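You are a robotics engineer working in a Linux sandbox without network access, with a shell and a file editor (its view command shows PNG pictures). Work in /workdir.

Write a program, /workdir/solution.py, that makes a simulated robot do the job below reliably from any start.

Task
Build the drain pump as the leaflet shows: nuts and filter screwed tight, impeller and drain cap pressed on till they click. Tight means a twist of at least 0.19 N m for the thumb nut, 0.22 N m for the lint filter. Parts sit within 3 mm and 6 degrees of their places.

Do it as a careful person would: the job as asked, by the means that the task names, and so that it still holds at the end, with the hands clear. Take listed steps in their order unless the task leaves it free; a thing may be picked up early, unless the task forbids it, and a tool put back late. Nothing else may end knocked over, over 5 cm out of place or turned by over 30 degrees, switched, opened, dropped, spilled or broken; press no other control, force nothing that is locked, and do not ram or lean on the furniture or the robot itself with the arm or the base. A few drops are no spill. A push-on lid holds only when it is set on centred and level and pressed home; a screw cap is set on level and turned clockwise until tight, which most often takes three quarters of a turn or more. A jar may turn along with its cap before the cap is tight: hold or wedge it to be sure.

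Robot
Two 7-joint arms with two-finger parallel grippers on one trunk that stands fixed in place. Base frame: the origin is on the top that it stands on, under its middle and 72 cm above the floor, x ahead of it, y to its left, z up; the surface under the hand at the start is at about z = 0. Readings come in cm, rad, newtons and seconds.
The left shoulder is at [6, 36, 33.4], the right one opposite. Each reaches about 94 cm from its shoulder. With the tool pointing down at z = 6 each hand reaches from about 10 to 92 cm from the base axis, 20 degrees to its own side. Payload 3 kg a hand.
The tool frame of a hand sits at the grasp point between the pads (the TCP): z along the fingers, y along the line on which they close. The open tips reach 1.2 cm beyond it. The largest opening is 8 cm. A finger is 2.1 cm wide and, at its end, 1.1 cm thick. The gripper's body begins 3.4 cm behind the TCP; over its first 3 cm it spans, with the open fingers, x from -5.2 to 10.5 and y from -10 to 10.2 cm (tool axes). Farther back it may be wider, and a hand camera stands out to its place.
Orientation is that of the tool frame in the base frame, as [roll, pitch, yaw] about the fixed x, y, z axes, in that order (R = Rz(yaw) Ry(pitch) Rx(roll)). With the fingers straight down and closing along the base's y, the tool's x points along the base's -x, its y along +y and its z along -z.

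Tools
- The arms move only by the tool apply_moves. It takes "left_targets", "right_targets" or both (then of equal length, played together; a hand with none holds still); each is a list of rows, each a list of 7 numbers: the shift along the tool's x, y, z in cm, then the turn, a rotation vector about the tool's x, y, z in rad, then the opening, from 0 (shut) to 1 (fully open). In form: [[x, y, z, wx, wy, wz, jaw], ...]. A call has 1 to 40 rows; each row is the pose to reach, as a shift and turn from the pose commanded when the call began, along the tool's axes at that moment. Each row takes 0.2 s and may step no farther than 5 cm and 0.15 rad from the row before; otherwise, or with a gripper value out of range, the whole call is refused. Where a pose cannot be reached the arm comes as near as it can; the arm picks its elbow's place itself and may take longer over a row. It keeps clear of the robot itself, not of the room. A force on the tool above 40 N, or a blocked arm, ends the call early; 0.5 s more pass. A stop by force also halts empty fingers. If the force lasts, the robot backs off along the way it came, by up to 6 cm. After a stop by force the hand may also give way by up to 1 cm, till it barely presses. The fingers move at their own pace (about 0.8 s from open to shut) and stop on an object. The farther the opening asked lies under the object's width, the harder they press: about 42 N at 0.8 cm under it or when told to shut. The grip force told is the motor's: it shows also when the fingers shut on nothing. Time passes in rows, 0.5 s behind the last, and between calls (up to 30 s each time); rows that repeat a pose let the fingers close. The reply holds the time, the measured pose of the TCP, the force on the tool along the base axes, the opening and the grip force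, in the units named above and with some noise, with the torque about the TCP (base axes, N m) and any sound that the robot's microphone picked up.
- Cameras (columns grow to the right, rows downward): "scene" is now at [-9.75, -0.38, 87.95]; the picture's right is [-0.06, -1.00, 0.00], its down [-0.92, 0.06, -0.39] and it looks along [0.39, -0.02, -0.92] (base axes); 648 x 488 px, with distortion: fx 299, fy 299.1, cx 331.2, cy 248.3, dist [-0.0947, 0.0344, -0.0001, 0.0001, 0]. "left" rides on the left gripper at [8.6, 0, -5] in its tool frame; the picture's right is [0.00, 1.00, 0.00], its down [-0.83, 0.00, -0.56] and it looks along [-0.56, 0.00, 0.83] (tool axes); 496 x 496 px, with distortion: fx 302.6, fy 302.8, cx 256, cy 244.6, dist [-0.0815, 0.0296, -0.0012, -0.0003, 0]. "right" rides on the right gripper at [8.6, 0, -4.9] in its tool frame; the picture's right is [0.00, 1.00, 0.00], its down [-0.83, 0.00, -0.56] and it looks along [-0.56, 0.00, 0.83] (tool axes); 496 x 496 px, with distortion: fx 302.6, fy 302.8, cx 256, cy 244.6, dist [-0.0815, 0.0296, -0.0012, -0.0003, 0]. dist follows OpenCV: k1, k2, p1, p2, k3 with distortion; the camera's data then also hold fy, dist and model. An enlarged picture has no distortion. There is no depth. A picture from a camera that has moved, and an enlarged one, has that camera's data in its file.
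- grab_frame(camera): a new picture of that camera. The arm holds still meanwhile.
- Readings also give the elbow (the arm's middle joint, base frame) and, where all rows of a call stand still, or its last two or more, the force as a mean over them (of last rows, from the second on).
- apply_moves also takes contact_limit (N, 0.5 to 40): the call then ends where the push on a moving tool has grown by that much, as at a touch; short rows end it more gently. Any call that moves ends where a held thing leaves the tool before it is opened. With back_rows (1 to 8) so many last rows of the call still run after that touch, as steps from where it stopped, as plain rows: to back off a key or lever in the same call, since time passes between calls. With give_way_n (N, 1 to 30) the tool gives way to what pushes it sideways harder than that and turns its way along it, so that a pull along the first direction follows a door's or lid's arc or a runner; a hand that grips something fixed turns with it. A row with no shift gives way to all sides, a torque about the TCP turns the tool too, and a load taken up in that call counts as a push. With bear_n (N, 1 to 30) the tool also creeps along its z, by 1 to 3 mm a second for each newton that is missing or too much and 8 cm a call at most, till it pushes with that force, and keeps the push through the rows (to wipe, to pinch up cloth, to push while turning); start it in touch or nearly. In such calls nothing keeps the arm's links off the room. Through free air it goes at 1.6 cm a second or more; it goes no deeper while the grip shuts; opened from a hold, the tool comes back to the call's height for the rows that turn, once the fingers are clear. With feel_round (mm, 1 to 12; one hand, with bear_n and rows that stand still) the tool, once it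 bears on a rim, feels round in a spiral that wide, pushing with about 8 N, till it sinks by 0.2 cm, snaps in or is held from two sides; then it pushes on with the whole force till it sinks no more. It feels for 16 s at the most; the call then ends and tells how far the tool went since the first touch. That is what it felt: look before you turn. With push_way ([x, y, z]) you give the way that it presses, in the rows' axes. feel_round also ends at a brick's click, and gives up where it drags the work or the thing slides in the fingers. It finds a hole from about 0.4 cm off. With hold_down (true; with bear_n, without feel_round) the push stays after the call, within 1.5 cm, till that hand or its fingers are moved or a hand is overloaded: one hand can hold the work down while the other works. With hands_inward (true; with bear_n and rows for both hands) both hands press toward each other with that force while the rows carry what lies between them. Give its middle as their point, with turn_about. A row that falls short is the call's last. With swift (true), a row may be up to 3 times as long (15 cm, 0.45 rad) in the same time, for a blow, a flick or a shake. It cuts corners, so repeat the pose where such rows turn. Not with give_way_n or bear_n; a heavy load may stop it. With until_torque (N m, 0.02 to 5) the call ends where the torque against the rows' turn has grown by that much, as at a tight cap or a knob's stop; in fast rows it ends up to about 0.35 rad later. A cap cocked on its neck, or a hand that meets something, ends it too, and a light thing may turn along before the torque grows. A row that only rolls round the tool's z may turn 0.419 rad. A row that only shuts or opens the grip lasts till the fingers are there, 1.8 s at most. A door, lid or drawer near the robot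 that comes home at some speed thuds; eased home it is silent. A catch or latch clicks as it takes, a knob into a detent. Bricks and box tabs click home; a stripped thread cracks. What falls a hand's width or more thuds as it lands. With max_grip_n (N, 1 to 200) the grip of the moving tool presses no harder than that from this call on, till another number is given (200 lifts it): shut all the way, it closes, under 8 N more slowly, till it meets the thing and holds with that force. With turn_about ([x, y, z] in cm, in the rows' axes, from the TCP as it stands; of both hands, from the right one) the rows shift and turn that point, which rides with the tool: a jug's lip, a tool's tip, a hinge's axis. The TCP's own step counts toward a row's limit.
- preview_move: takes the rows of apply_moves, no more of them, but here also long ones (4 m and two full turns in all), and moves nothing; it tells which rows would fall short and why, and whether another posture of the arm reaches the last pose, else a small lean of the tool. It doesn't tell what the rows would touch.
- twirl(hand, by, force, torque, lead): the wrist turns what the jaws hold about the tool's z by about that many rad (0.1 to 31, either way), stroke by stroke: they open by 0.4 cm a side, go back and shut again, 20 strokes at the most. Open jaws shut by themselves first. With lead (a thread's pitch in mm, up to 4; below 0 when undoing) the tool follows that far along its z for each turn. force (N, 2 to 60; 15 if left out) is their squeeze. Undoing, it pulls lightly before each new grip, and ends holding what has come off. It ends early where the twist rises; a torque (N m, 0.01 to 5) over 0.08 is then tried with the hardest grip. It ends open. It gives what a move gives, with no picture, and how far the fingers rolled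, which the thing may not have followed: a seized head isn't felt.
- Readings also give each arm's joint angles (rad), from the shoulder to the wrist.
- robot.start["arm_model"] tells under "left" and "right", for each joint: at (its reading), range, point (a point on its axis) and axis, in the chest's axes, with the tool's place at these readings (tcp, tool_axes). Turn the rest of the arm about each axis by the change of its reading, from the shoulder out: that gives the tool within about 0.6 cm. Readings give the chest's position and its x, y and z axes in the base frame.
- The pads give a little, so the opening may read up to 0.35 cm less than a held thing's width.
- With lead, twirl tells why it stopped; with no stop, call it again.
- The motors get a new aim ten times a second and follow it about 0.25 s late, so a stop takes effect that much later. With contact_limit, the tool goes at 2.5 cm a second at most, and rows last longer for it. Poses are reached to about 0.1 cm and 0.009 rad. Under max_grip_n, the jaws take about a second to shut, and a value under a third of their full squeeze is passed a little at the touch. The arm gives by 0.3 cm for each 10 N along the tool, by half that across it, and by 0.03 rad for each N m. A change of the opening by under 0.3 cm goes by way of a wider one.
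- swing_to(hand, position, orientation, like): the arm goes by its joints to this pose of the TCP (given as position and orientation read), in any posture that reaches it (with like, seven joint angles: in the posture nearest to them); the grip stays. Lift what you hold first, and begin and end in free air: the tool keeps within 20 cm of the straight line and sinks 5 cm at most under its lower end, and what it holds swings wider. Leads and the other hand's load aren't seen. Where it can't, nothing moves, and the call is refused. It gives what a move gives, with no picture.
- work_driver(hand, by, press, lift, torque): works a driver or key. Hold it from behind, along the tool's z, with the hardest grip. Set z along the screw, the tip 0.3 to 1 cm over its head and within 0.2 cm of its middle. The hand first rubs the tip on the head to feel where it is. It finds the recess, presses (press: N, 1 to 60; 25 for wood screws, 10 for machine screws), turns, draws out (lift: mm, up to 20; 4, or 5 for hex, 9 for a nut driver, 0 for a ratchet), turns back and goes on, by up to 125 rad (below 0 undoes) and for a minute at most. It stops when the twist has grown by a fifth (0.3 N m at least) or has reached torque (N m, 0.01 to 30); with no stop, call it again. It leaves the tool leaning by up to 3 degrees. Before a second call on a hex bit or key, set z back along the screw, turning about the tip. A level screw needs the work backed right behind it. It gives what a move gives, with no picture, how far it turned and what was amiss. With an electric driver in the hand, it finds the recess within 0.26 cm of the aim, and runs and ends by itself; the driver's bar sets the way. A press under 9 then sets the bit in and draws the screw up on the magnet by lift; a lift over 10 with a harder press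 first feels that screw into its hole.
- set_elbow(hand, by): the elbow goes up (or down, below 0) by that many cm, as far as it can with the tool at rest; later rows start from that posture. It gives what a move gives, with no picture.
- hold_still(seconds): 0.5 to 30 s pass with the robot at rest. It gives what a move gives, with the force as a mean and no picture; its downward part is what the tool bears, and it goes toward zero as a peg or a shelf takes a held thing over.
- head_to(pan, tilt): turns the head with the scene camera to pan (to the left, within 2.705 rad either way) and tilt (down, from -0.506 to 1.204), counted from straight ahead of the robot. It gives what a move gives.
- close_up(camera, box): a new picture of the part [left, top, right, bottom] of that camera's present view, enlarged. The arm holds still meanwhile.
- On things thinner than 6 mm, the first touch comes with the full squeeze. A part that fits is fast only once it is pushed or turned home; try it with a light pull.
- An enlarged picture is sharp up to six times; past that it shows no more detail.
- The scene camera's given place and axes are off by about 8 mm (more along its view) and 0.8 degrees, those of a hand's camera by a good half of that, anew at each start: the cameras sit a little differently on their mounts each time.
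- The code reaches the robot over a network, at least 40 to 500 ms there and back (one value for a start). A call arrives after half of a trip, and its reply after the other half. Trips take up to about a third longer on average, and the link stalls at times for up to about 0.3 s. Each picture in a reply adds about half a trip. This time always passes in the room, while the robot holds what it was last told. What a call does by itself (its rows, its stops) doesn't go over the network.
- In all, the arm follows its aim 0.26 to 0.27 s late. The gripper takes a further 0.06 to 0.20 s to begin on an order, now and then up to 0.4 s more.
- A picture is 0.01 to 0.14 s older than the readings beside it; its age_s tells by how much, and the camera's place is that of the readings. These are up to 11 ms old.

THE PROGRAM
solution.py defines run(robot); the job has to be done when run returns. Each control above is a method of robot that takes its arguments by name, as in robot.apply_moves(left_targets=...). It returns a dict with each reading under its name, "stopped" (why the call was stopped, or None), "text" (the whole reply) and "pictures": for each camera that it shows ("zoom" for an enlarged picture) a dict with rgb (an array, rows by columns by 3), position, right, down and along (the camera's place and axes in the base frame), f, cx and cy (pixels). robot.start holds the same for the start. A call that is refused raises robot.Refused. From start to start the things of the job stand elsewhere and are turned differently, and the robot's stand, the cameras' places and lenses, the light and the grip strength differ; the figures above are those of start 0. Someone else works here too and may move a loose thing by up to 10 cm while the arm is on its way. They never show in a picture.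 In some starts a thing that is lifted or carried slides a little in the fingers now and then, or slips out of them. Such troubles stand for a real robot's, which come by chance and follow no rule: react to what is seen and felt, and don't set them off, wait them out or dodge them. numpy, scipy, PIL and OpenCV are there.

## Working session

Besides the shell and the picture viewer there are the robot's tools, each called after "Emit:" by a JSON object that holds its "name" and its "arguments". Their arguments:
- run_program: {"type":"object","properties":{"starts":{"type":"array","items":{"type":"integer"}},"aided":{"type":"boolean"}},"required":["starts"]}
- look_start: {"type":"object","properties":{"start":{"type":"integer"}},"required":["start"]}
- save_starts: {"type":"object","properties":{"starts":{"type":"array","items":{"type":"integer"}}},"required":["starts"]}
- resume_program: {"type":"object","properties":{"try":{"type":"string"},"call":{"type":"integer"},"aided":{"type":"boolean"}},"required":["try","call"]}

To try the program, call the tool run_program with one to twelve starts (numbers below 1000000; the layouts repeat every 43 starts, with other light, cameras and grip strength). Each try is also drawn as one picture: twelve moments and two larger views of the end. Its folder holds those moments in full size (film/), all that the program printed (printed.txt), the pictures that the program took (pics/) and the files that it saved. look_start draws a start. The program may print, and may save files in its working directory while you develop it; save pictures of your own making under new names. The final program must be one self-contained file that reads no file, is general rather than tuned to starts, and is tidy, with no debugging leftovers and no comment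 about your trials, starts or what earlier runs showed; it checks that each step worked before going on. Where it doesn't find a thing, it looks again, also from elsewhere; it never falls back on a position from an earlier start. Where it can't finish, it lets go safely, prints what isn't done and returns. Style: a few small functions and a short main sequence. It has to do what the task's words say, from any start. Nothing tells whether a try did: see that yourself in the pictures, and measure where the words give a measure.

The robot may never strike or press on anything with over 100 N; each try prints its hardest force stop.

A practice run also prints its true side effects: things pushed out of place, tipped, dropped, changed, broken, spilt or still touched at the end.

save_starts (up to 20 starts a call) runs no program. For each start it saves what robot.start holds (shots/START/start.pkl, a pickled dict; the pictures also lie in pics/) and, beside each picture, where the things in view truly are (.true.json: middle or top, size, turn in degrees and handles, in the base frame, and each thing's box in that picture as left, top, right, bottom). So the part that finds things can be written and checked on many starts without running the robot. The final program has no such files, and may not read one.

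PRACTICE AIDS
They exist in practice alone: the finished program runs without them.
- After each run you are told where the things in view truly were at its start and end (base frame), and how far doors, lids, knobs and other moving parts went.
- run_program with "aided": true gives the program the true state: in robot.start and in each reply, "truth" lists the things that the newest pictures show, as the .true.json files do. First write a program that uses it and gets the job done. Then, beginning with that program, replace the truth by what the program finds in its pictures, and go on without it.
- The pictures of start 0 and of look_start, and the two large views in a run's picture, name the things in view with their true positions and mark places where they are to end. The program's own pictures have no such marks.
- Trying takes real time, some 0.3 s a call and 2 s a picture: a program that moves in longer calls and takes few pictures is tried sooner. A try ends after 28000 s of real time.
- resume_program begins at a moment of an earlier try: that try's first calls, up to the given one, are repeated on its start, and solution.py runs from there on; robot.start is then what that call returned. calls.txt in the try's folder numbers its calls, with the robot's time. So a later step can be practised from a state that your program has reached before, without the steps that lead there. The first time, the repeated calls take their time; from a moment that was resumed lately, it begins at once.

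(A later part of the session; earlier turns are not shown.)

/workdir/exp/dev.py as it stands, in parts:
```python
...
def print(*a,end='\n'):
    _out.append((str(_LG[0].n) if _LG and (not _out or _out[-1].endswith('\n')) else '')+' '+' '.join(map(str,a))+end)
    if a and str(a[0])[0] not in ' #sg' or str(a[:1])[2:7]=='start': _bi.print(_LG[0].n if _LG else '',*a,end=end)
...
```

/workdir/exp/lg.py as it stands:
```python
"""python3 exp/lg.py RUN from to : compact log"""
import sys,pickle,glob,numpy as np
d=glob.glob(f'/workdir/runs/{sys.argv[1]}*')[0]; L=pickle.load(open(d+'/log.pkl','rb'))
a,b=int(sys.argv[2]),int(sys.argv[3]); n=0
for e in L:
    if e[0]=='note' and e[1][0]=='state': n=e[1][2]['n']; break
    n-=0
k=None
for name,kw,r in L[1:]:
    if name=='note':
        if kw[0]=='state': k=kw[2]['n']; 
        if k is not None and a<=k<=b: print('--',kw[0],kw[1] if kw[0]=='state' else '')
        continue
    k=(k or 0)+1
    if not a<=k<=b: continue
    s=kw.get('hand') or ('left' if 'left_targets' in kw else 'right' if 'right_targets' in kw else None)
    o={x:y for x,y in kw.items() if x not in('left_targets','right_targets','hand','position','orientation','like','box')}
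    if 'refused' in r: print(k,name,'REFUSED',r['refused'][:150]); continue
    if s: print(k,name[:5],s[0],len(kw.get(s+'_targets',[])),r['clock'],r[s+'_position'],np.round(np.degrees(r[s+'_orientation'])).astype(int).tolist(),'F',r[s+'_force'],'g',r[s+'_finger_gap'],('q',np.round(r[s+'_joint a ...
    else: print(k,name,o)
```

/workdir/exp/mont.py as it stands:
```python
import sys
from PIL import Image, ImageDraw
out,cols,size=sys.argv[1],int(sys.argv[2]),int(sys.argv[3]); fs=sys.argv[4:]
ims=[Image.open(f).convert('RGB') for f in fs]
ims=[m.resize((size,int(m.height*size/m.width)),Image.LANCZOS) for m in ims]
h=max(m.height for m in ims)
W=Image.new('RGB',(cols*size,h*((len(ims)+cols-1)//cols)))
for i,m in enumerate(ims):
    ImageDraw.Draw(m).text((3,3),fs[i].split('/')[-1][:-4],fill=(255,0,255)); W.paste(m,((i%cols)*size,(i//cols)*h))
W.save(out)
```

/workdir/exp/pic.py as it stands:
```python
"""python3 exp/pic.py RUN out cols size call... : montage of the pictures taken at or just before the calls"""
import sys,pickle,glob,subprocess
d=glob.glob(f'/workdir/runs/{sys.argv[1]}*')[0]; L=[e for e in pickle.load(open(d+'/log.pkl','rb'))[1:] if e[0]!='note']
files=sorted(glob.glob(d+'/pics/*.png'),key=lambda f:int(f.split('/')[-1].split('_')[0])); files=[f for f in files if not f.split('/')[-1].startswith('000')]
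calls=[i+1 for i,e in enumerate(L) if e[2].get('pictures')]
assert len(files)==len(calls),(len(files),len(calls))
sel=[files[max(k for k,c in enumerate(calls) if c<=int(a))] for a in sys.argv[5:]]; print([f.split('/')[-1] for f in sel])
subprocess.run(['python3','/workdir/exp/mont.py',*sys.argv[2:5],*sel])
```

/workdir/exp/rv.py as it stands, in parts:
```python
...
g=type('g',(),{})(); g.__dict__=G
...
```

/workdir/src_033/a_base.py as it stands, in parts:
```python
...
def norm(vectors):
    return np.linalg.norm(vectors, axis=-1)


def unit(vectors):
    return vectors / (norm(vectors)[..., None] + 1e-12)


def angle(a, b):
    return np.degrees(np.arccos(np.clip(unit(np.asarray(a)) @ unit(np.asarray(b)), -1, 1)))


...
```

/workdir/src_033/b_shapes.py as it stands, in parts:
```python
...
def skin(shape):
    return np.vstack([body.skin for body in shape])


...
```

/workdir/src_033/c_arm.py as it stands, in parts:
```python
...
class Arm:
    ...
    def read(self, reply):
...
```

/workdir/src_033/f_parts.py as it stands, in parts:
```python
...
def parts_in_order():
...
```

View /workdir/runs/033_start141/film.png

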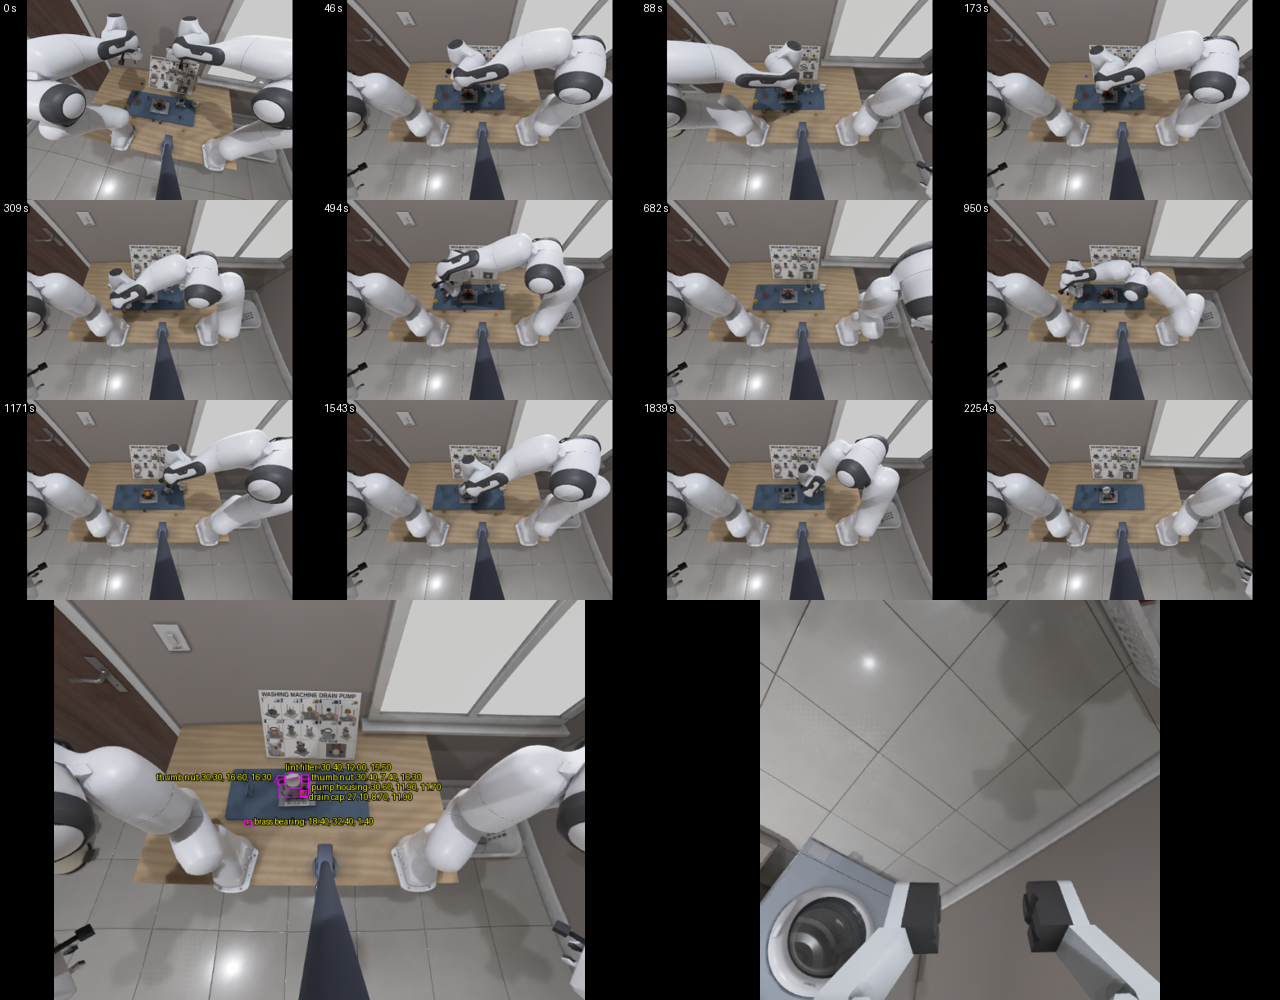

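```bash
cd /workdir; ls exp | tr '\n' ' '; echo; ls runs | grep -E "^02[5]|^031"; tail -40 runs/031*/solution.py | head -5; grep -l preview exp/*.py; cat exp/t9.py | head -40; cat runs/025*/printed.txt | head -50 | cut -c1-200
```

```text
cal_008.pkl cal_013.pkl cal_016.pkl capscan.py d1.py dbg_grip.py dbg_route.py depth.py depth2.py dev.py ds.py e1.py e10.py e11.py e12.py e13.py e14.py e2.py e3.py e4.py e5.py e6.py e7.py e8.py e9.py fake.py fitdim.py fk1.py fk2.py fk3.py last_sol.py lean.py lg.py lib0.py m_calib.py m_hous.py m_hous2.py m_motor.py m_motor2.py m_side.py meas.py meet.py mkset.py mont.py nolim.py p1.py p2.py p3.py p4.py p5.py p_hous.pkl p_motor.pkl pic.py res.py rv.py s1.py s2.py s3.py s4.py s5.py s6.py s7.py s8.py s9.py scene_err.pkl sk.py skip.py state.py stops.py sub.py sv.py sweep.py t1.py t10.py t11.py t2.py t3.py t4.py t5.py t6.py t7.py t8.py t9.py truthy.py v1.py v2.py v3.py v4.py v5.py v6.py why.py 
025_start1
031_start50
    def note(s,*a): s.log.append(('note',a,{}))
_RESUME=_pk.loads(_zl.decompress(_b64.b64decode(_STATE))) if '_STATE' in globals() else None
def _state(cell):
    return dict(n=cell.robot.n,reading=cell.robot.reading,motor=cell.motor,board=cell.board,leaflet=cell.leaflet,arm=cell.arm and cell.arm.side,
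        parts=[(p.place,p.mounted,p.lost) for p in cell.parts],errors=[c.error for c in[*cell.cameras.values(),cell.scene]],mounts=[c.mount for c in[*cell.cameras.values(),cell.scene]],openings=[a.opening for a in cell.arms],
exp/e13.py
exp/e3.py
exp/p5.py
import pickle,re,collections,sys
sys.path.insert(0,'exp')
exec(open('/workdir/solution.py').read().split('def prepare')[0])
L=pickle.load(open('runs/025_start1/log.pkl','rb'))
class R: start=pickle.load(open('shots/1/start.pkl','rb'))
cell=Cell(R); arm=cell.arms[1]; cell.board=cell.motor=shift(200,0,1); cell.leaflet=shift(80,0,0); room=cell.room(arm)
print(np.round(arm.pivots,1),np.round(arm.limits,2))
Rr=collections.defaultdict(list)
for i,e in enumerate(L):
    if e[0]=='note' and e[1][0]=='probe':
        _,name,c,az,yaw,z,pitch=e[1]; r=L[i+1][2]
        t=r.get('right hand would fall short','')
        m=re.search(r'\(row (\d+): ([^;]*); short by ([\d.]+) cm',t); D=[34,*range(30,6,-2)]
        d=D[int(m[1])-1]+float(m[3]) if m else 8
        ds=np.arange(8,40,.25); T=np.array([shift(c[0]+x*np.cos(np.radians(az)),c[1]+x*np.sin(np.radians(az)),z)@hand_down(yaw,pitch) for x in ds])
        ok=np.isfinite(postures(arm,room,T,skin(fingers(4)))[1]); mine=ds[ok.argmax()] if ok.any() else 99
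        Rr[name,z,pitch,az].append('%3d:%4.1f/%4.1f%s '%(yaw,d,mine,'!' if mine<d else ' '))
for k in sorted(Rr): print('%-22s'%str(k),''.join(Rr[k]))
calls 343 clock 242.7 real 376 cpu 3
```

```bash
cd /workdir; cat runs/033_start139/out.txt | awk '$1>=275 && $1<=460' | cut -c1-150; cat runs/033_start139/out.txt | awk '$1>=660' | cut -c1-150 | head -20;  cat runs/033_start145/out.txt | awk '$1>=275 && $1<=445' | cut -c1-150 | head -70
```

```text
277    down 2.98 [-0.12 -0.09  9.18] t0.2
279 # 279 red seal in t 502.6
283    motor 0.46 [-0.01  0.01  0.  ] -0.64  sits 0.81 [-0.05 -0.03  6.29] t0.8
283    RESULT red seal True 0.09
283 # 283 housing t 505.1
288    far 0.54 [ 38.12 -36.95   5.08] 0
290    near 0.57 0.61 [ 38.12 -36.93   5.09] 0 left cross -75
296    gap 5.63 5.8 False
300 Trying again: the housing slipped out of the fingers
305    refind 0.59 [ 30.42 -18.17   0.99] -0.19
312    candidate 0.68 [ 36.41 -36.18   5.08] 0
320    far 0.57 [ 36.31 -36.19   5.08] 0
323    near 0.52 0.62 [ 36.3  -36.17   5.09] 0 left final -78
327    gap 5.71 5.8 False
328 # 328 housing held t 609.7
333    held? 0.57 0.57
333    held 0.57 [-0.18 -0.07  0.12] [ 0.27 -1.23 -2.78]
334    motor 0.49 [0.02 0.06 0.  ] -0.26  
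336    held? 0.57 0.57
336    held 0.57 [ 0.02  0.03 -0.03] [-0.15  0.13  0.09]
337    motor 0.52 [0.02 0.06 0.  ] -0.29  
344    down 0.09 [0.07 0.11 6.7 ] t0.0
344 # 344 housing in t 645.3
348    motor 0.53 [0.01 0.04 0.  ] -0.24  sits 0.58 [0.03 0.06 6.7 ] t0.0
348    RESULT housing True 0.10
348 # 348 left nut t 647.8
351    far 0.72 [ 19.03 -28.94   1.2 ] 0
354 Trying again: the left arm falls short
360    refind 0.60 [ 30.44 -18.14   0.99] -0.33
363    far 0.64 [ 19.01 -28.93   1.2 ] 0
367    far 0.69 [ 19.01 -28.93   1.2 ] 0
370 Trying again: the left arm falls short
376    refind 0.58 [ 30.46 -18.14   0.99] -0.46
379    far 0.72 [ 18.98 -28.93   1.2 ] 0
382 Trying again: the left arm falls short
388    refind 0.60 [ 30.45 -18.14   0.99] -0.34
391    far 0.66 [ 19.   -28.91   1.2 ] 0
395    far 0.69 [ 19.06 -28.88   1.3 ] 0
399    near 0.66 0.68 [ 19.01 -28.92   1.21] 0 left cross 15
403    gap 2.36 2.45 False
408    set up [25.95 -0.13  2.25] 0 -0.04
414    far 0.73 [26.01 -0.22  2.15] 0
417    near 0.59 0.68 [25.98 -0.2   2.15] 0 left final -20
423    gap 2.36 2.45 False
424 # 424 left nut held t 835.6
428    held 0.78 [ 0.08  0.14 -0.19] [-0.22 -0.05 -0.  ]
429    motor 0.51 [-0.01 -0.01  0.  ] -0.32  
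431    held 0.82 [-0.01 -0.   -0.02] [ 0.08  0.02 -0.  ]
432    motor 0.50 [-0.03 -0.01  0.  ] -0.30  
436    down 0.66 [-0.06  4.59 14.76] t0.3
436 # 436 left nut in t 850.9
437    twirl 17.87 12.008 5 3.85 None 
438    twirl 17.77 12.008 6 3.85 None 
439    twirl 17.68 12.008 5 3.81 None 
440    twirl 17.69 3.683 4 3.74 None the twist at the wrist rose to the torque asked for
444    motor 0.56 [-0.09  0.09 -0.  ] -0.26  sits 0.66 [-0.01  4.6  14.12] t0.4
444    RESULT left nut True 0.02
444 # 444 right nut t 1040.5
451    candidate 0.40 [39.11 -5.73  2.23] 14
451    candidate 0.06 [ 35.62 -11.11   2.2 ] 7
451    candidate 0.48 [39.17 -5.84  2.38] 22
457    far 0.41 [39.53 -5.91  2.36] 45
460    far 0.33 [40.05 -5.57  2.69] 154
460    candidate 0.37 [ 44.94 -26.87   1.12] 58
660    far 0.19 [ 42.9  -19.16   4.66] 73
660    candidate 0.26 [ 38.25 -21.64   3.84] 71
663    candidate 0.18 [ 37.07 -14.38   5.59] 0
663    candidate 0.13 [ 37.37 -22.52   5.6 ] 0
663    candidate 0.40 [ 39.5  -13.48   3.81] 67
663    candidate 0.16 [ 36.72 -22.22   5.  ] 17
665    candidate 0.19 [ 38.44 -22.21   5.55] 8
665    candidate 0.18 [ 49.18 -22.54   3.59] 0
665    candidate 0.28 [ 36.89 -20.32   5.6 ] 180
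665    candidate 0.26 [ 46.62 -21.09   5.02] 20
668    candidate 0.63 [ 16.2  -43.44   3.59] 0
670    far 0.59 [ 16.2  -43.42   3.59] 0
672    far 0.59 [ 16.2  -43.42   3.59] 0
672 Trying again: there is no room for the fingers at the filter
678    refind 0.65 [ 30.18 -18.18   0.99] -0.93
682    far 0.58 [ 16.18 -43.42   3.59] 0
684    far 0.58 [ 16.18 -43.42   3.59] 0
684 Trying again: there is no room for the fingers at the filter
690    refind 0.66 [ 30.18 -18.18   0.99] -0.89
694    far 0.59 [ 16.21 -43.43   3.59] 0
275    held 0.93 [-0.03  0.07 -0.02] [-1.78  0.69  0.  ]
276    motor 0.59 [-0.    0.05 -0.  ] -0.09  
281    down 2.74 [0.07 0.09 8.94] t0.2
283 # 283 red seal in t 533.4
287    motor 0.63 [0.01 0.03 0.  ] -0.08  sits 0.79 [-0.    0.01  6.19] t0.1
287    RESULT red seal True -0.01
287 # 287 housing t 536.2
291    far 0.65 [ 45.96 -30.12   4.06] 0
293    near 0.61 0.67 [ 45.97 -30.14   4.05] 0 right final -120
297    gap 5.73 5.8 False
298 # 298 housing held t 561.7
299 Trying again: the housing slipped out of the fingers
306    refind 0.74 [30.5  12.06  1.02] -0.01
313    candidate 0.20 [ 45.53 -28.82   4.06] 0
313    candidate 0.02 [ 48.13 -50.29   4.06] 0
313    candidate 0.32 [ 46.54 -25.98   5.36] 91
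313    candidate 0.05 [ 46.83 -53.47   5.35] 91
323    candidate 0.18 [ 49.56 -27.32   4.06] 0
323    candidate 0.11 [ 33.53 -54.39   4.06] 0
323    candidate 0.24 [ 46.54 -25.97   5.37] 91
323    candidate 0.12 [ 31.36 -53.38   5.38] 93
335    candidate 0.06 [24.33 42.12  5.09] 0
335    candidate 0.38 [24.43 40.19  5.64] 97
350    candidate 0.15 [38.41 45.63  5.1 ] 0
350    candidate 0.08 [34.54 40.92  5.09] 0
350    candidate 0.25 [32.22 40.69  5.91] 92
350    candidate 0.15 [38.6  45.82  4.8 ] 17
358    candidate 0.14 [ 50.95 -27.37   4.06] 0
358    candidate 0.11 [ 51.06 -27.39   4.06] 0
358    candidate 0.21 [ 50.26 -28.77   4.78] 89
358    candidate 0.18 [ 50.63 -28.18   4.91] 88
360    candidate 0.15 [ 49.28 -29.     4.06] 0
360    candidate 0.12 [ 50.89 -28.71   4.06] 0
360    candidate 0.20 [ 47.87 -28.44   5.63] 88
360    candidate 0.18 [ 50.72 -28.25   4.72] 89
363    candidate 0.12 [ 49.25 -25.85   4.06] 0
363    candidate 0.10 [55.57 -2.91  4.06] 0
363    candidate 0.26 [ 50.77 -26.55   5.57] 90
363    candidate 0.23 [ 41.23 -16.54   5.6 ] 97
368    candidate 0.08 [ 40.04 -15.45   5.08] 0
368    candidate 0.02 [ 36.68 -16.17   5.07] 0
368    candidate 0.14 [ 43.57 -16.57   6.74] 90
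368    candidate 0.10 [ 35.33 -14.62   5.7 ] 92
372    candidate 0.11 [ 44.77 -63.13   4.06] 0
372    candidate 0.27 [ 47.6  -60.75   5.44] 85
387    candidate 0.10 [62.27 -0.68  4.06] 0
387    candidate 0.07 [45.98 -0.02  5.08] 0
387    candidate 0.22 [60.78  1.2   5.55] 90
387    candidate 0.13 [43.99 -1.84  5.36] 92
399    candidate 0.10 [ 21.79 -16.47   5.07] 0
399    candidate 0.05 [ 22.29 -10.2    5.07] 0
399    candidate 0.43 [ 23.36 -13.49   6.49] 92
411    far 0.20 [ 26.59 -12.67   6.12] 163
414    far 0.10 [ 25.16 -13.     6.03] 90
414    candidate 0.32 [ 23.42 -15.5    5.45] 92
417    candidate 0.13 [29.79  3.13  6.08] 0
417    candidate 0.06 [33.98  6.42  6.08] 0
417    candidate 0.19 [31.    7.01  7.5 ] 89
417    candidate 0.18 [41.42  5.62  5.38] 85
420    candidate 0.18 [26.26  8.74  6.08] 0
420    candidate 0.12 [19.75  2.94  5.07] 0
420    candidate 0.22 [27.48  8.25  6.94] 25
420    candidate 0.20 [21.43  0.03  6.42] 96
423    candidate 0.11 [40.27 27.22  5.09] 0
423    candidate 0.09 [45.11 15.12  5.09] 0
423    candidate 0.25 [41.84 26.62  6.  ] 21
423    candidate 0.18 [44.55 17.68  6.57] 91
426    candidate 0.00 [34.59 14.14  6.09] 0
426    candidate -0.04 [30.29 12.1   4.98] 3
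426    candidate 0.21 [32.84  8.47  6.78] 89
```

```bash
cd /workdir; python3 exp/lg.py 033_start145 294 313 | cut -c1-200;  python3 exp/pic.py 033_start145 /tmp/m.png 3 480 293 313 358 360 363 442; cat exp/rv.py
```

```text
294 apply r 1 555.7 [46.06, -30.1, 8.19] [180, 0, -120] F [-0.1, -0.6, -0.3] g 6.99  {'contact_limit': 8} 
295 apply r 5 557.5 [45.82, -30.24, 7.38] [180, 0, -120] F [0.0, -0.5, -0.5] g 6.99  {'contact_limit': 5} 
296 apply r 2 558.6 [45.95, -30.13, 7.37] [-180, 0, -120] F [-0.1, -0.5, 0.2] g 6.99   
297 apply r 1 560.6 [45.94, -30.14, 7.36] [-180, 0, -120] F [-0.5, -0.2, 0.2] g 5.73   
298 apply r 2 561.7 [45.98, -30.37, 9.94] [-180, 0, -120] F [-0.4, -0.1, -1.7] g 5.73   
-- state housing held
299 apply r 6 564.3 [45.99, -30.22, 25.9] [-180, 0, -120] F [0.1, 0.9, 0.7] g 0.0   w 6 (right hand): the held thing left the tool; the commanded pose is now the measured one
300 apply r 1 566.0 [45.99, -30.22, 25.85] [-180, 0, -120] F [-0.5, -0.8, 0.3] g 0.81   
301 apply r 1 567.0 [45.99, -30.22, 25.95] [-180, 0, -120] F [0.4, 0.1, 0.2] g 0.81   
302 apply r 1 568.0 [45.99, -30.22, 25.95] [-180, 0, -120] F [0.3, -0.6, 0.4] g 0.81   
303 apply r 1 569.6 [43.98, -30.23, 26.09] [-180, 0, -120] F [0.3, -0.4, 0.1] g 0.81  {'contact_limit': 10} 
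304 swing r 0 574.4 [30.57, 12.1, 34.04] [180, 0, 75] F [0.0, 0.6, -0.3] g 0.81   
305 apply r 2 575.6 [30.48, 12.05, 34.07] [-180, 0, 75] F [0.8, 1.4, -0.3] g 0.81   
306 close_up {'camera': 'right'}
307 swing r 0 579.0 [33.22, -8.02, 38.11] [-180, 0, 58] F [-0.3, -0.3, -0.7] g 0.81   
308 swing r 0 581.2 [47.5, -35.63, 33.88] [-180, 0, -35] F [0.0, 0.3, 0.2] g 0.81   
309 swing r 0 583.4 [36.74, -66.54, 29.5] [-179, 0, -128] F [0.6, -0.5, -1.0] g 0.81   
310 swing r 0 585.8 [5.98, -80.63, 24.9] [-180, 0, 138] F [0.4, 0.0, 0.1] g 0.81   
311 swing r 0 587.9 [-26.29, -67.87, 20.35] [180, 1, 44] F [-0.4, -0.4, 0.9] g 0.81   
312 apply r 2 589.1 [-26.05, -68.02, 20.32] [-180, 1, 45] F [-1.2, -0.5, 0.3] g 0.81   
313 close_up {'camera': 'scene'}
['333_zoom.png', '354_zoom.png', '403_zoom.png', '406_zoom.png', '409_zoom.png', '497_zoom.png']
"""replay helper: cell,view=load(RUN,call) ; view(call) gives the View of the picture taken at that call"""
import sys,pickle,glob,numpy as np,os,time
from PIL import Image
G={}; exec(compile(open('/workdir/solution.py').read(),'solution.py','exec'),G)
g=type('g',(),{})(); g.__dict__=G
np.set_printoptions(precision=2,suppress=True,linewidth=170)
def load(run,call):
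    d=glob.glob(f'/workdir/runs/{run}*')[0]; A=pickle.load(open(d+'/log.pkl','rb')); L=[e for e in A[1:] if e[0]!='note']
    files=sorted(glob.glob(d+'/pics/*.png'),key=lambda f:int(f.split('/')[-1].split('_')[0])); files=[f for f in files if not f.split('/')[-1].startswith('000')]
    F=dict(zip([i+1 for i,e in enumerate(L) if e[2].get('pictures')],files))
    S=[a[2] for n,a,r in A if n=='note' and a[0]=='state' and a[2]['n']<=call][-1]
    class R: start=dict(A[0][2]); Refused=Exception
    R.start['pictures']={k:dict(v,rgb=np.zeros((488,648,3) if k=='scene' else (496,496,3),np.uint8)) for k,v in R.start['pictures'].items()}
    cell=g.Cell(R); g._restore(cell,S)
    def at(c):
        r=[e[2] for e in L[:c] if 'clock' in e[2]][-1]
        for a in cell.arms: a.read(r)
    def view(c):
        c=max(k for k in F if k<=c); at(c); n,kw,r=L[c-1]
        cam=[x for x in [*cell.cameras.values(),cell.scene] if x.name==kw['camera']][0]
        return g.View(dict(r['pictures']['zoom'],rgb=np.array(Image.open(F[c]).convert('RGB'))),cam)
    at(call); view.at=at; view.log=L
    return cell,view
def draw(v,shape,place,others=(),name='/tmp/d.png'):
    im=np.clip(v.rgb,0,255).astype(np.uint8).copy()
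    for p in v.outline(shape,place,others)[1]: g.cv2.circle(im,tuple(int(x) for x in p),1,(255,0,255),-1)
    Image.fromarray(im).save(name); return name
```

View /tmp/m.png

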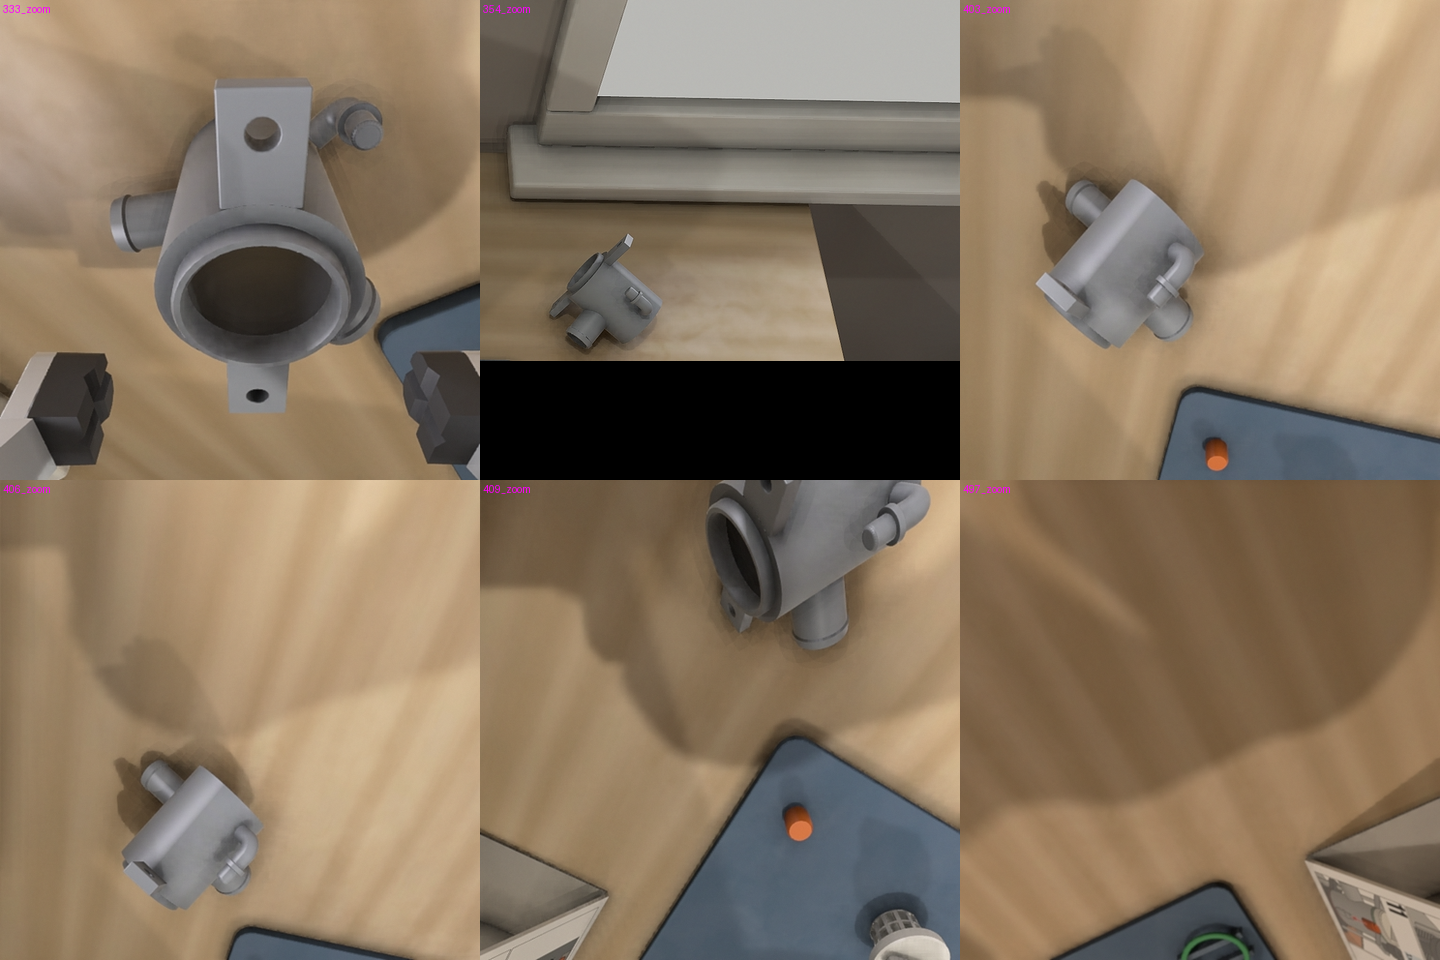

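```bash
cd /workdir; cat src/b_shapes.py | sed -n 95,172p; cat src/e_sight.py
```

```text
    return np.stack([points, np.tile(unit(end - start), (count, 1))], 1)


def placed(matrix, edges):
    return np.stack([carry(matrix, edges[:, 0]), edges[:, 1] @ matrix[:3, :3].T], 1)


def lookup(table, row, column):
    return table[np.clip(row + .5, 0, len(table) - 1).astype(int), np.clip(column + .5, 0, table.shape[1] - 1).astype(int)]


def skin(shape):
    return np.vstack([body.skin for body in shape])


def moved(shape, matrix):
    return [body.moved(matrix) for body in shape]


def ball(centre, radius):
    heights = np.linspace(-1, 1, 400)
    around, girth = 2.4 * np.arange(400), np.sqrt(1 - heights ** 2)
    return centre + radius * np.c_[girth * np.cos(around), girth * np.sin(around), heights]


def pipe(azimuth, height, radius, length):
    return Turned([(radius - .22, 2.4), (radius, 2.4), (radius, length - .5), (radius + .1, length - .5),
                   (radius, length), (radius - .22, length)], shift(z=height) @ spin(azimuth) @ tip(90), (0, 1, 2))


def washer(bore, radius, height, bevel=.08):
    return [Turned([(bore + bevel, 0), (radius - bevel, 0), (radius, bevel), (radius, height - bevel), (radius - bevel, height),
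                    (bore + bevel, height), (bore, height - bevel), (bore, bevel)], smooth=range(8))]


def fingers(gap):
    return [Block((-1.02, side * gap / 2, -.6), (1.02, side * (gap / 2 + 1.45), 1.2)) for side in (1, -1)] + [
        Block((-1.05, side * (gap / 2 + .3), -3.4), (1.05, side * (gap / 2 + 2.65), -.6)) for side in (1, -1)]


def finger_points(gap):
    return np.vstack([body.lines[:, 0] for body in fingers(gap)])


# Each shape has its z along its axis and its origin in the middle of its foot.
ROD, NIPPLE = 4.6, np.array([-3.31, -3.31, 3.35])
MOTOR = [Turned([(1.045, 3), (1.5, 3), (1.5, 5.4), (3.1, 5.4), (3.1, 6.2), (2.25, 6.2), (2.25, 6.95), (2.1, 7.1),
                 (1.85, 7.1), (1.85, 6.2), (1.16, 6.2), (1.045, 6.08)], smooth=(0, 1, 2, 3)),
         Block((-4.8, -8, 0), (7.2, 8, 1))] + [
    Turned([(0, 6.2), (.3, 6.2), (.3, 15.2), (.2, 15.32), (0, 15.32)], shift(y=y), (1,)) for y in (ROD, -ROD)]
COILS = [Block((2.8, -4.4, 1), (6.6, 4.4, 6)), Block((-2.4, -2.8, 1), (2.8, 2.8, 5.4)), Block((-.9, -5.4, 5.4), (.9, 5.4, 6.15))]
BOARD = [Block((-10.5, -31, -1), (14.5, 31, 0), step=.24)]
RAILS = [Block((x - 3.25, y + side - .3, 0), (x + 3.25, y + side + .3, .8), step=.2)
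         for x, y in ((3, 21.5), (10.4, 25)) for side in (1.1, -1.1)]
CUP = [Turned([(1.05, 0), (1.5, 0), (1.5, 1), (1.05, 1)], shift(9.1, 12.45))]
LEAFLET = [Block((0, -21, 0), (.1, 21, 28.2), shift(-9.65) @ tip(20), .24)]
ROTOR = [Turned([(0, 0), (.81, 0), (.96, .15), (.96, 3.2), (.4, 3.2), (.4, 6.88), (.3, 6.98), (0, 6.98)])]
BEARING = [Turned([(.55, 0), (.89, 0), (.99, .1), (.99, .6), (1.4, .6), (1.4, 1.6), (.44, 1.6), (.44, .13)])]
SEAL = [Turned([(.53, 0), (1.02, 0), (1.1, .08), (1.1, .83), (1.02, .91), (.53, .91), (.445, .83), (.445, .08)])]
IMPELLER = [Turned([(.5, 0), (1.9, 0), (1.9, .2), (.85, .25), (.85, 1.6), (.6, 1.9), (0, 1.9), (0, 1.5), (.4, 1.5), (.4, .1)],
                   smooth=(3, 4, 8))] + [Block((.85, -.1, .2), (1.87, .1, 1.3), spin(a)) for a in (0, 90, 180, 270)]
RINGS = RED_RING, GREEN_RING = washer(2.33, 2.9, .4), washer(2.45, 2.9, .4)
HOUSING = [Turned([(2.3, 0), (2.9, 0), (2.9, 7.5), (2.25, 7.5), (2.25, 7.97), (2.1, 8.12), (2.1, 7.1), (2.3, 7.1)], smooth=(4, 7)),
           pipe(132, 4.03, 1.45, 5.66), pipe(9.6, 2.38, 1.05, 5.25),
           Turned([(0, -1.4), (.48, -1.4), (.48, -.25), (.7, -.25), (.7, 0), (.48, 0), (.48, .9), (.38, 1), (0, 1)],
                  pose(NIPPLE), (1,))] + [
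    body for side in (1, -1) for body in (Block((-1, side * 2.7, 6.7), (1, side * 5.6, 7.48)),
                                          Turned([(.38, 7.49), (.39, 7.5)], shift(y=side * ROD), (1,)))]
NUT = [Turned([(.34, 0), (.74, 0), (.74, 1.2), (1.21, 1.2), (1.21, 2.4), (.34, 2.4)])]
FILTER = [Turned([(0, 0), (1.85, 0), (1.85, 3.69), (2.9, 3.69), (2.9, 4.6), (2.75, 4.75), (0, 4.75)]),
          Block((-2.18, -.62, 4.75), (2.18, .62, 7.19))]
CAP = [Turned([(.53, 0), (.89, 0), (.89, 1.7), (.72, 2), (0, 2), (0, 1.5), (.5, 1.5)], smooth=(2, 6))]

# The right hand without its fingers, in the tool frame; the left one is its mirror image.
HAND = np.vstack([ball((0, 5.45, -7.95), 5.65), ball((0, -5.4, -8.25), 5.25)] + [Block(*corners, step=.9).skin for corners in (
    ((-3.15, -10.2, -10), (3.15, 10.2, -3.4)), ((-5.2, -1.6, -8.5), (-3, 1.6, -4.5)), ((3, -.7, -10), (8.5, .7, -7.4)))] + [
    Block((-1.15, -1.15, -2.45), (1.15, 1.15, 0), shift(8.6, 0, -5) @ tip(-34), .9).skin])


# ---------------------------------------------------------------- seeing

class Camera:
    """A camera, with the error of its mount as far as that is known."""

    def __init__(self, robot, name, arm=None):
        self.robot, self.name, self.arm, self.error = robot, name, arm, np.eye(4)
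        self.lens = robot.start["pictures"][name]
        self.mount = inv(arm.tool) @ picture_pose(self.lens) if arm else picture_pose(self.lens)

    def aim(self, pan):
        """Turns the head down at the table."""
        self.robot.head_to(pan=pan, tilt=1.166)
        self.mount = picture_pose(self.robot.grab_frame(camera=self.name)["pictures"][self.name])

    def look(self, point, radius):
        """An enlarged picture of what lies within the radius of a point."""
        lens, size = self.lens, np.array(self.lens["rgb"].shape[1::-1])
        local = carry(inv(self.arm.tool @ self.mount if self.arm else self.mount), np.array([point]))[0]
        ray = local[:2] / local[2]
        middle = ray * (1 + lens["dist"][0] * min(ray @ ray, 1)) * lens["f"] + (lens["cx"], lens["cy"])
        half = size / 2 * np.clip(2 * radius * lens["f"] / local[2] / size.min(), 1 / 6, 1)
        middle = np.clip(middle, half, size - half)
        reply = self.robot.close_up(camera=self.name, box=np.r_[middle - half, middle + half].astype(int).tolist())
        return View(reply["pictures"]["zoom"], self)


def picture_pose(picture):
    return pose(picture["position"], rotvec(np.column_stack([picture[key] for key in ("right", "down", "along")])))


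class View:
    """A picture, the place it was taken from, and the fingers that show in it."""

    def __init__(self, picture, camera):
        self.camera, self.told = camera, picture_pose(picture)
        self.f, self.middle = picture["f"], np.array([picture["cx"], picture["cy"]])
        self.rgb = cv2.GaussianBlur(picture["rgb"].astype(np.float32), (0, 0), 1.)
        self.tone = 16 * np.sqrt(self.rgb + 4)
        self.size = np.array(self.rgb.shape[1::-1])
        self.screens = moved(fingers(camera.arm.gap), camera.arm.tool) if camera.arm else []

    @property
    def place(self):
        return self.told @ self.camera.error

    def pixels(self, points):
        local = carry(inv(self.place), points)
        return local[..., :2] / local[..., 2:] * self.f + self.middle

    def shows(self, points):
        pixels = self.pixels(points)
        return ((pixels > 3) & (pixels < self.size - 4)).all(-1)

    def colours(self, points):
        pixels = self.pixels(points)
        return np.log(lookup(self.rgb, pixels[..., 1], pixels[..., 0]) + 4)

    def ground(self, pixels, height):
        """Where the rays through some pixels meet a level plane."""
        rays = np.insert((pixels - self.middle) / self.f, 2, 1, axis=-1) @ self.place[:3, :3].T
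        return self.place[:3, 3] + rays * (height - self.place[2, 3]) / rays[..., 2:]

    def outline(self, shape, place, others=()):
        """The edges of a shape that show: their points in its frame, their pixels and their normals."""
        eye = self.place[:3, 3]
        edges = np.vstack([body.edges(carry(inv(place), eye[None])[0]) for body in shape])
        points, pixels = carry(place, edges[:, 0]), self.pixels(carry(place, edges[:, 0]))
        shown = self.shows(points)
        for body in shape:
            shown[shown] = ~body.hides(edges[shown, 0], carry(inv(place), eye[None])[0])
        for body in [*others, *self.screens]:
            shown[shown] = ~body.hides(points[shown], eye)
        along = unit(self.pixels(carry(place, edges[:, 0] + .01 * edges[:, 1])) - pixels)
        return edges[shown, 0], pixels[shown], along[shown, ::-1] * (1, -1)

    def steps(self, pixels, normals, reach):
        """How far along each normal the nearest good edge lies, and how strong it is."""
        ticks = np.arange(-np.ceil(reach) - 1, np.ceil(reach) + 1.1, .5)
        spots = pixels[:, None] + normals[:, None] * ticks[:, None]
        profile = sum(cv2.remap(self.tone, (spots + side * normals[:, None, ::-1] * (1, -1)).astype(np.float32), None,
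                                cv2.INTER_LINEAR, borderMode=cv2.BORDER_REPLICATE) for side in (-2, 0, 2)) / 3
        slope = norm(profile[:, 2:] - profile[:, :-2])
        left, here, right = slope[:, :-2], slope[:, 1:-1], slope[:, 2:]
        merit = ((here > left) & (here >= right)) * np.minimum(here, 12) * np.exp(-(ticks[2:-2] / reach) ** 2)
        best = np.arange(len(pixels)), merit.argmax(1)
        offset = ticks[2:-2][best[1]] + (left - right)[best] / np.minimum(4 * (left + right - 2 * here)[best], -1e-6)
        return np.clip(offset, -reach - 1, reach + 1), np.where(merit[best] > 0, here[best], 0)

    def grain(self, scale, low, high):
        """The edge direction in a window, as its doubled angle, at a scale of so many cells a pixel."""
        frame = np.array([[scale, 0, -low[0] * scale], [0, scale, -low[1] * scale]])
        window = cv2.warpAffine(cv2.GaussianBlur(self.tone, (0, 0), .4 / scale), frame,
                                tuple(((high - low) * scale).astype(int)), borderMode=cv2.BORDER_REPLICATE)
        slope = cv2.Sobel(window, -1, 1, 0, scale=.25) + 1j * cv2.Sobel(window, -1, 0, 1, scale=.25)
        doubled = (slope ** 2).sum(2) / ((abs(slope) ** 2).sum(2) + 30)
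        return cv2.GaussianBlur(np.dstack([doubled.real, doubled.imag]).astype(np.float32), (0, 0), .8)


def match(view, shape, places, reach, others=()):
    """Slides the shape in each of some places over the picture; gives the places where it fits best first."""
    middle = skin(shape).mean(0)
    radius = norm(skin(shape) - middle).max()
    centres = carry(np.array(places), middle[None])[:, 0]
    per_cm = view.f / carry(inv(view.place), centres)[:, 2].mean()
    scale, spots = min(1, (9 + 20 / radius) / per_cm), view.pixels(centres)
    half, slide = int(1.3 * radius * per_cm * scale), int(reach * per_cm * scale) + 1
    low = spots.min(0) - (half + slide + 1) / scale
    grain = view.grain(scale, low, spots.max(0) + (half + slide + 3) / scale)
    found = []
    for place, centre, spot in zip(places, centres, spots):
        _, pixels, normals = view.outline(shape, place, others)
        cell = np.round((spot - low) * scale).astype(int)
        cells = np.clip(np.round((pixels - low) * scale).astype(int) - cell + half, 0, 2 * half)
        pattern = np.zeros((2 * half + 1, 2 * half + 1, 2), np.float32)
        pattern[cells[:, 1], cells[:, 0]] = np.c_[normals[:, 0] ** 2 - normals[:, 1] ** 2, 2 * normals.prod(1)]
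        x, y = cell - half - slide
        window = grain[y:y + 2 * (half + slide) + 1, x:x + 2 * (half + slide) + 1]
        _, score, _, best = cv2.minMaxLoc(cv2.matchTemplate(window, pattern, cv2.TM_CCORR))
        moved = view.ground(spot + (np.array(best) - slide) / scale, centre[2]) - centre
        found.append((score / (norm(pattern).sum() + 20), pose(moved) @ place))
    return [place for _, place in sorted(found, key=lambda entry: -entry[0])]


def refine(views, shape, place, play, others=(), reach=.25, camera=None, axes=np.eye(4)):
    """Fits the shape's edges to the pictures; gives its place and the share of its edges that were seen.

    play: how far it may be off along and about the axes.  With a camera, its mount is fitted too.
    """
    play = np.r_[play, [.5, .5, .8, .012, .012, .012] if camera else []] + 1e-9
    start, error, middle = place, camera and camera.error, carry(place, skin(shape).mean(0)[None])[0]
    frame = pose(middle, rotvec(axes))

    def apply(change):
        if camera:
            camera.error = error @ pose(change[6:9], change[9:])
        return frame @ pose(change[:3], change[3:6]) @ inv(frame) @ start

    def misses(change, seen):
        trial = apply(change)
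        return np.concatenate([((view.pixels(carry(trial, points)) - pixels) * normals).sum(1) / span
                               for view, points, pixels, normals, span in seen])

    change = np.zeros(len(play))
    for within in reach * np.array([1, .7, .5, .35, .25, .2]):
        place, seen, strength = apply(change), [], []
        for view in views:
            points, pixels, normals = view.outline(shape, place, others)
            span = max(1.5, within * view.f / norm(view.place[:3, 3] - middle))
            if len(points) > 12:
                offsets, strong = view.steps(pixels, normals, span)
                seen.append((view, points, pixels + normals * offsets[:, None], normals, span))
                strength.append(np.clip((strong - 1) / 4, 0, 1))
        if not seen:
            return start, 0.
        miss, strength = misses(change, seen), np.concatenate(strength)
        slope = np.array([misses(change + 1e-4 * step, seen) - miss for step in np.eye(len(play))]).T * 1e4
        step = 0 * change
        for _ in range(6):
            weight = strength / (1 + (4 * (miss + slope @ step)) ** 2)
            normal = slope.T @ (slope * weight[:, None]) + np.diag(play ** -2)
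            step = -np.linalg.solve(normal, slope.T @ (weight * miss) + change / play ** 2)
        change = change + step
    return apply(change), (strength / (1 + (2 * (miss + slope @ step)) ** 4)).sum() / (len(miss) + 5)


def calibrate(views, motor):
    """Finds the motor, and the error of the camera's mount, from pictures of it taken from several sides."""
    camera, others = views[0].camera, moved(COILS, motor)
    rough = [match(view, MOTOR, [motor @ spin(yaw) for yaw in range(-6, 7, 2)], 3, others)[0] for view in views]
    marks = np.array([[0, 0, 7], [0, ROD, 15], [0, -ROD, 15], [7, 8, 1], [7, -8, 1], [-5, 8, 1], [-5, -8, 1]])
    aims = [view.pixels(carry(refine([view], MOTOR, place, [1, 1, 1, .02, .02, .03], moved(COILS, place), reach=.5)[0], marks))
            for view, place in zip(views, rough)]

    def misses(x):
        camera.error = pose(x[3:6], x[6:])
        place = shift(*x[:2]) @ motor @ spin(x[2])
        return np.concatenate([(view.pixels(carry(place, marks)) - aim).ravel() for view, aim in zip(views, aims)] + [
            x[3:] / [.2, .2, .3, .005, .005, .005]])

    best = optimize.least_squares(misses, np.zeros(9), loss="soft_l1").x
    misses(best)
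    motor = shift(*best[:2]) @ motor @ spin(best[2])
    return refine(views, MOTOR, motor, [.3, .3, .05, .002, .002, .02], moved(COILS, motor), .3, camera)
```

```bash
cd /workdir; cat > /tmp/h.py <<'EOF'
exec(open('/workdir/exp/rv.py').read())
from scipy.spatial import ConvexHull
import collections
for p in g.parts_in_order():
    H=ConvexHull(p.skin); com=p.middle if p.period<360 else np.array([-.15,.15,4.])
    # basin: roll directions downhill on the support function
    rng=np.random.default_rng(0); D=g.unit(rng.normal(size=(3000,3))); V=p.skin[H.vertices]-com
    for it in range(1500):
        v=V[(D@V.T).argmax(1)]; grad=v-D*(v*D).sum(1)[:,None]; D=g.unit(D-(.02 if it<1000 else .003)*grad/np.maximum(g.norm(grad),.3)[:,None])
    tilt=np.degrees(np.arccos(-D[:,2])); az=np.degrees(np.arctan2(D[:,1],D[:,0]))
    if p.period==360:
        out=[]
        for d,t,a in zip(D,tilt,az):
            for o in out:
                if g.angle(o[0],d)<4: o[3]+=1; break
            else: out.append([d,t,a,1])
        for o in sorted(out,key=lambda o:-o[3]): print('  tilt %.0f down az %.0f share %.3f h %.2f'%(o[1],o[2],o[3]/3000,(V@o[0]).max()))
    else: print(p.name,collections.Counter((np.round(tilt/2)*2).astype(int).tolist()).most_common(6))
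EOF
OMP_NUM_THREADS=1 python3 /tmp/h.py
```

```text
rotor [(98, 2968), (0, 27), (180, 5)]
bearing [(0, 1262), (90, 966), (180, 772)]
shaft seal [(180, 1043), (90, 988), (0, 969)]
impeller [(144, 1194), (0, 771), (180, 608), (142, 364), (92, 61), (128, 1)]
red seal [(180, 1464), (0, 1422), (90, 114)]
  tilt 113 down az -170 share 0.182 h 3.94
  tilt 180 down az -22 share 0.105 h 4.12
  tilt 0 down az 55 share 0.094 h 4.00
  tilt 73 down az -50 share 0.091 h 4.14
  tilt 67 down az 77 share 0.090 h 4.11
  tilt 69 down az 67 share 0.074 h 4.09
  tilt 68 down az -88 share 0.073 h 4.34
  tilt 63 down az -178 share 0.072 h 4.28
  tilt 115 down az -21 share 0.067 h 4.28
  tilt 119 down az 21 share 0.062 h 4.32
  tilt 142 down az 21 share 0.027 h 4.60
  tilt 90 down az 132 share 0.022 h 5.45
  tilt 79 down az -174 share 0.020 h 4.31
  tilt 67 down az -78 share 0.006 h 4.38
  tilt 120 down az 3 share 0.004 h 4.38
  tilt 43 down az 127 share 0.003 h 4.76
  tilt 43 down az 133 share 0.003 h 4.76
  tilt 44 down az 140 share 0.002 h 4.75
  tilt 119 down az -3 share 0.002 h 4.37
  tilt 43 down az -121 share 0.001 h 4.94
  tilt 117 down az -14 share 0.000 h 4.33
left nut [(68, 2288), (180, 466), (0, 193), (70, 53)]
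right nut [(68, 2288), (180, 466), (0, 193), (70, 53)]
green seal [(180, 1464), (0, 1422), (90, 114)]
filter [(74, 2168), (132, 557), (0, 143), (180, 90), (112, 42)]
drain cap [(90, 2362), (0, 340), (180, 298)]
```

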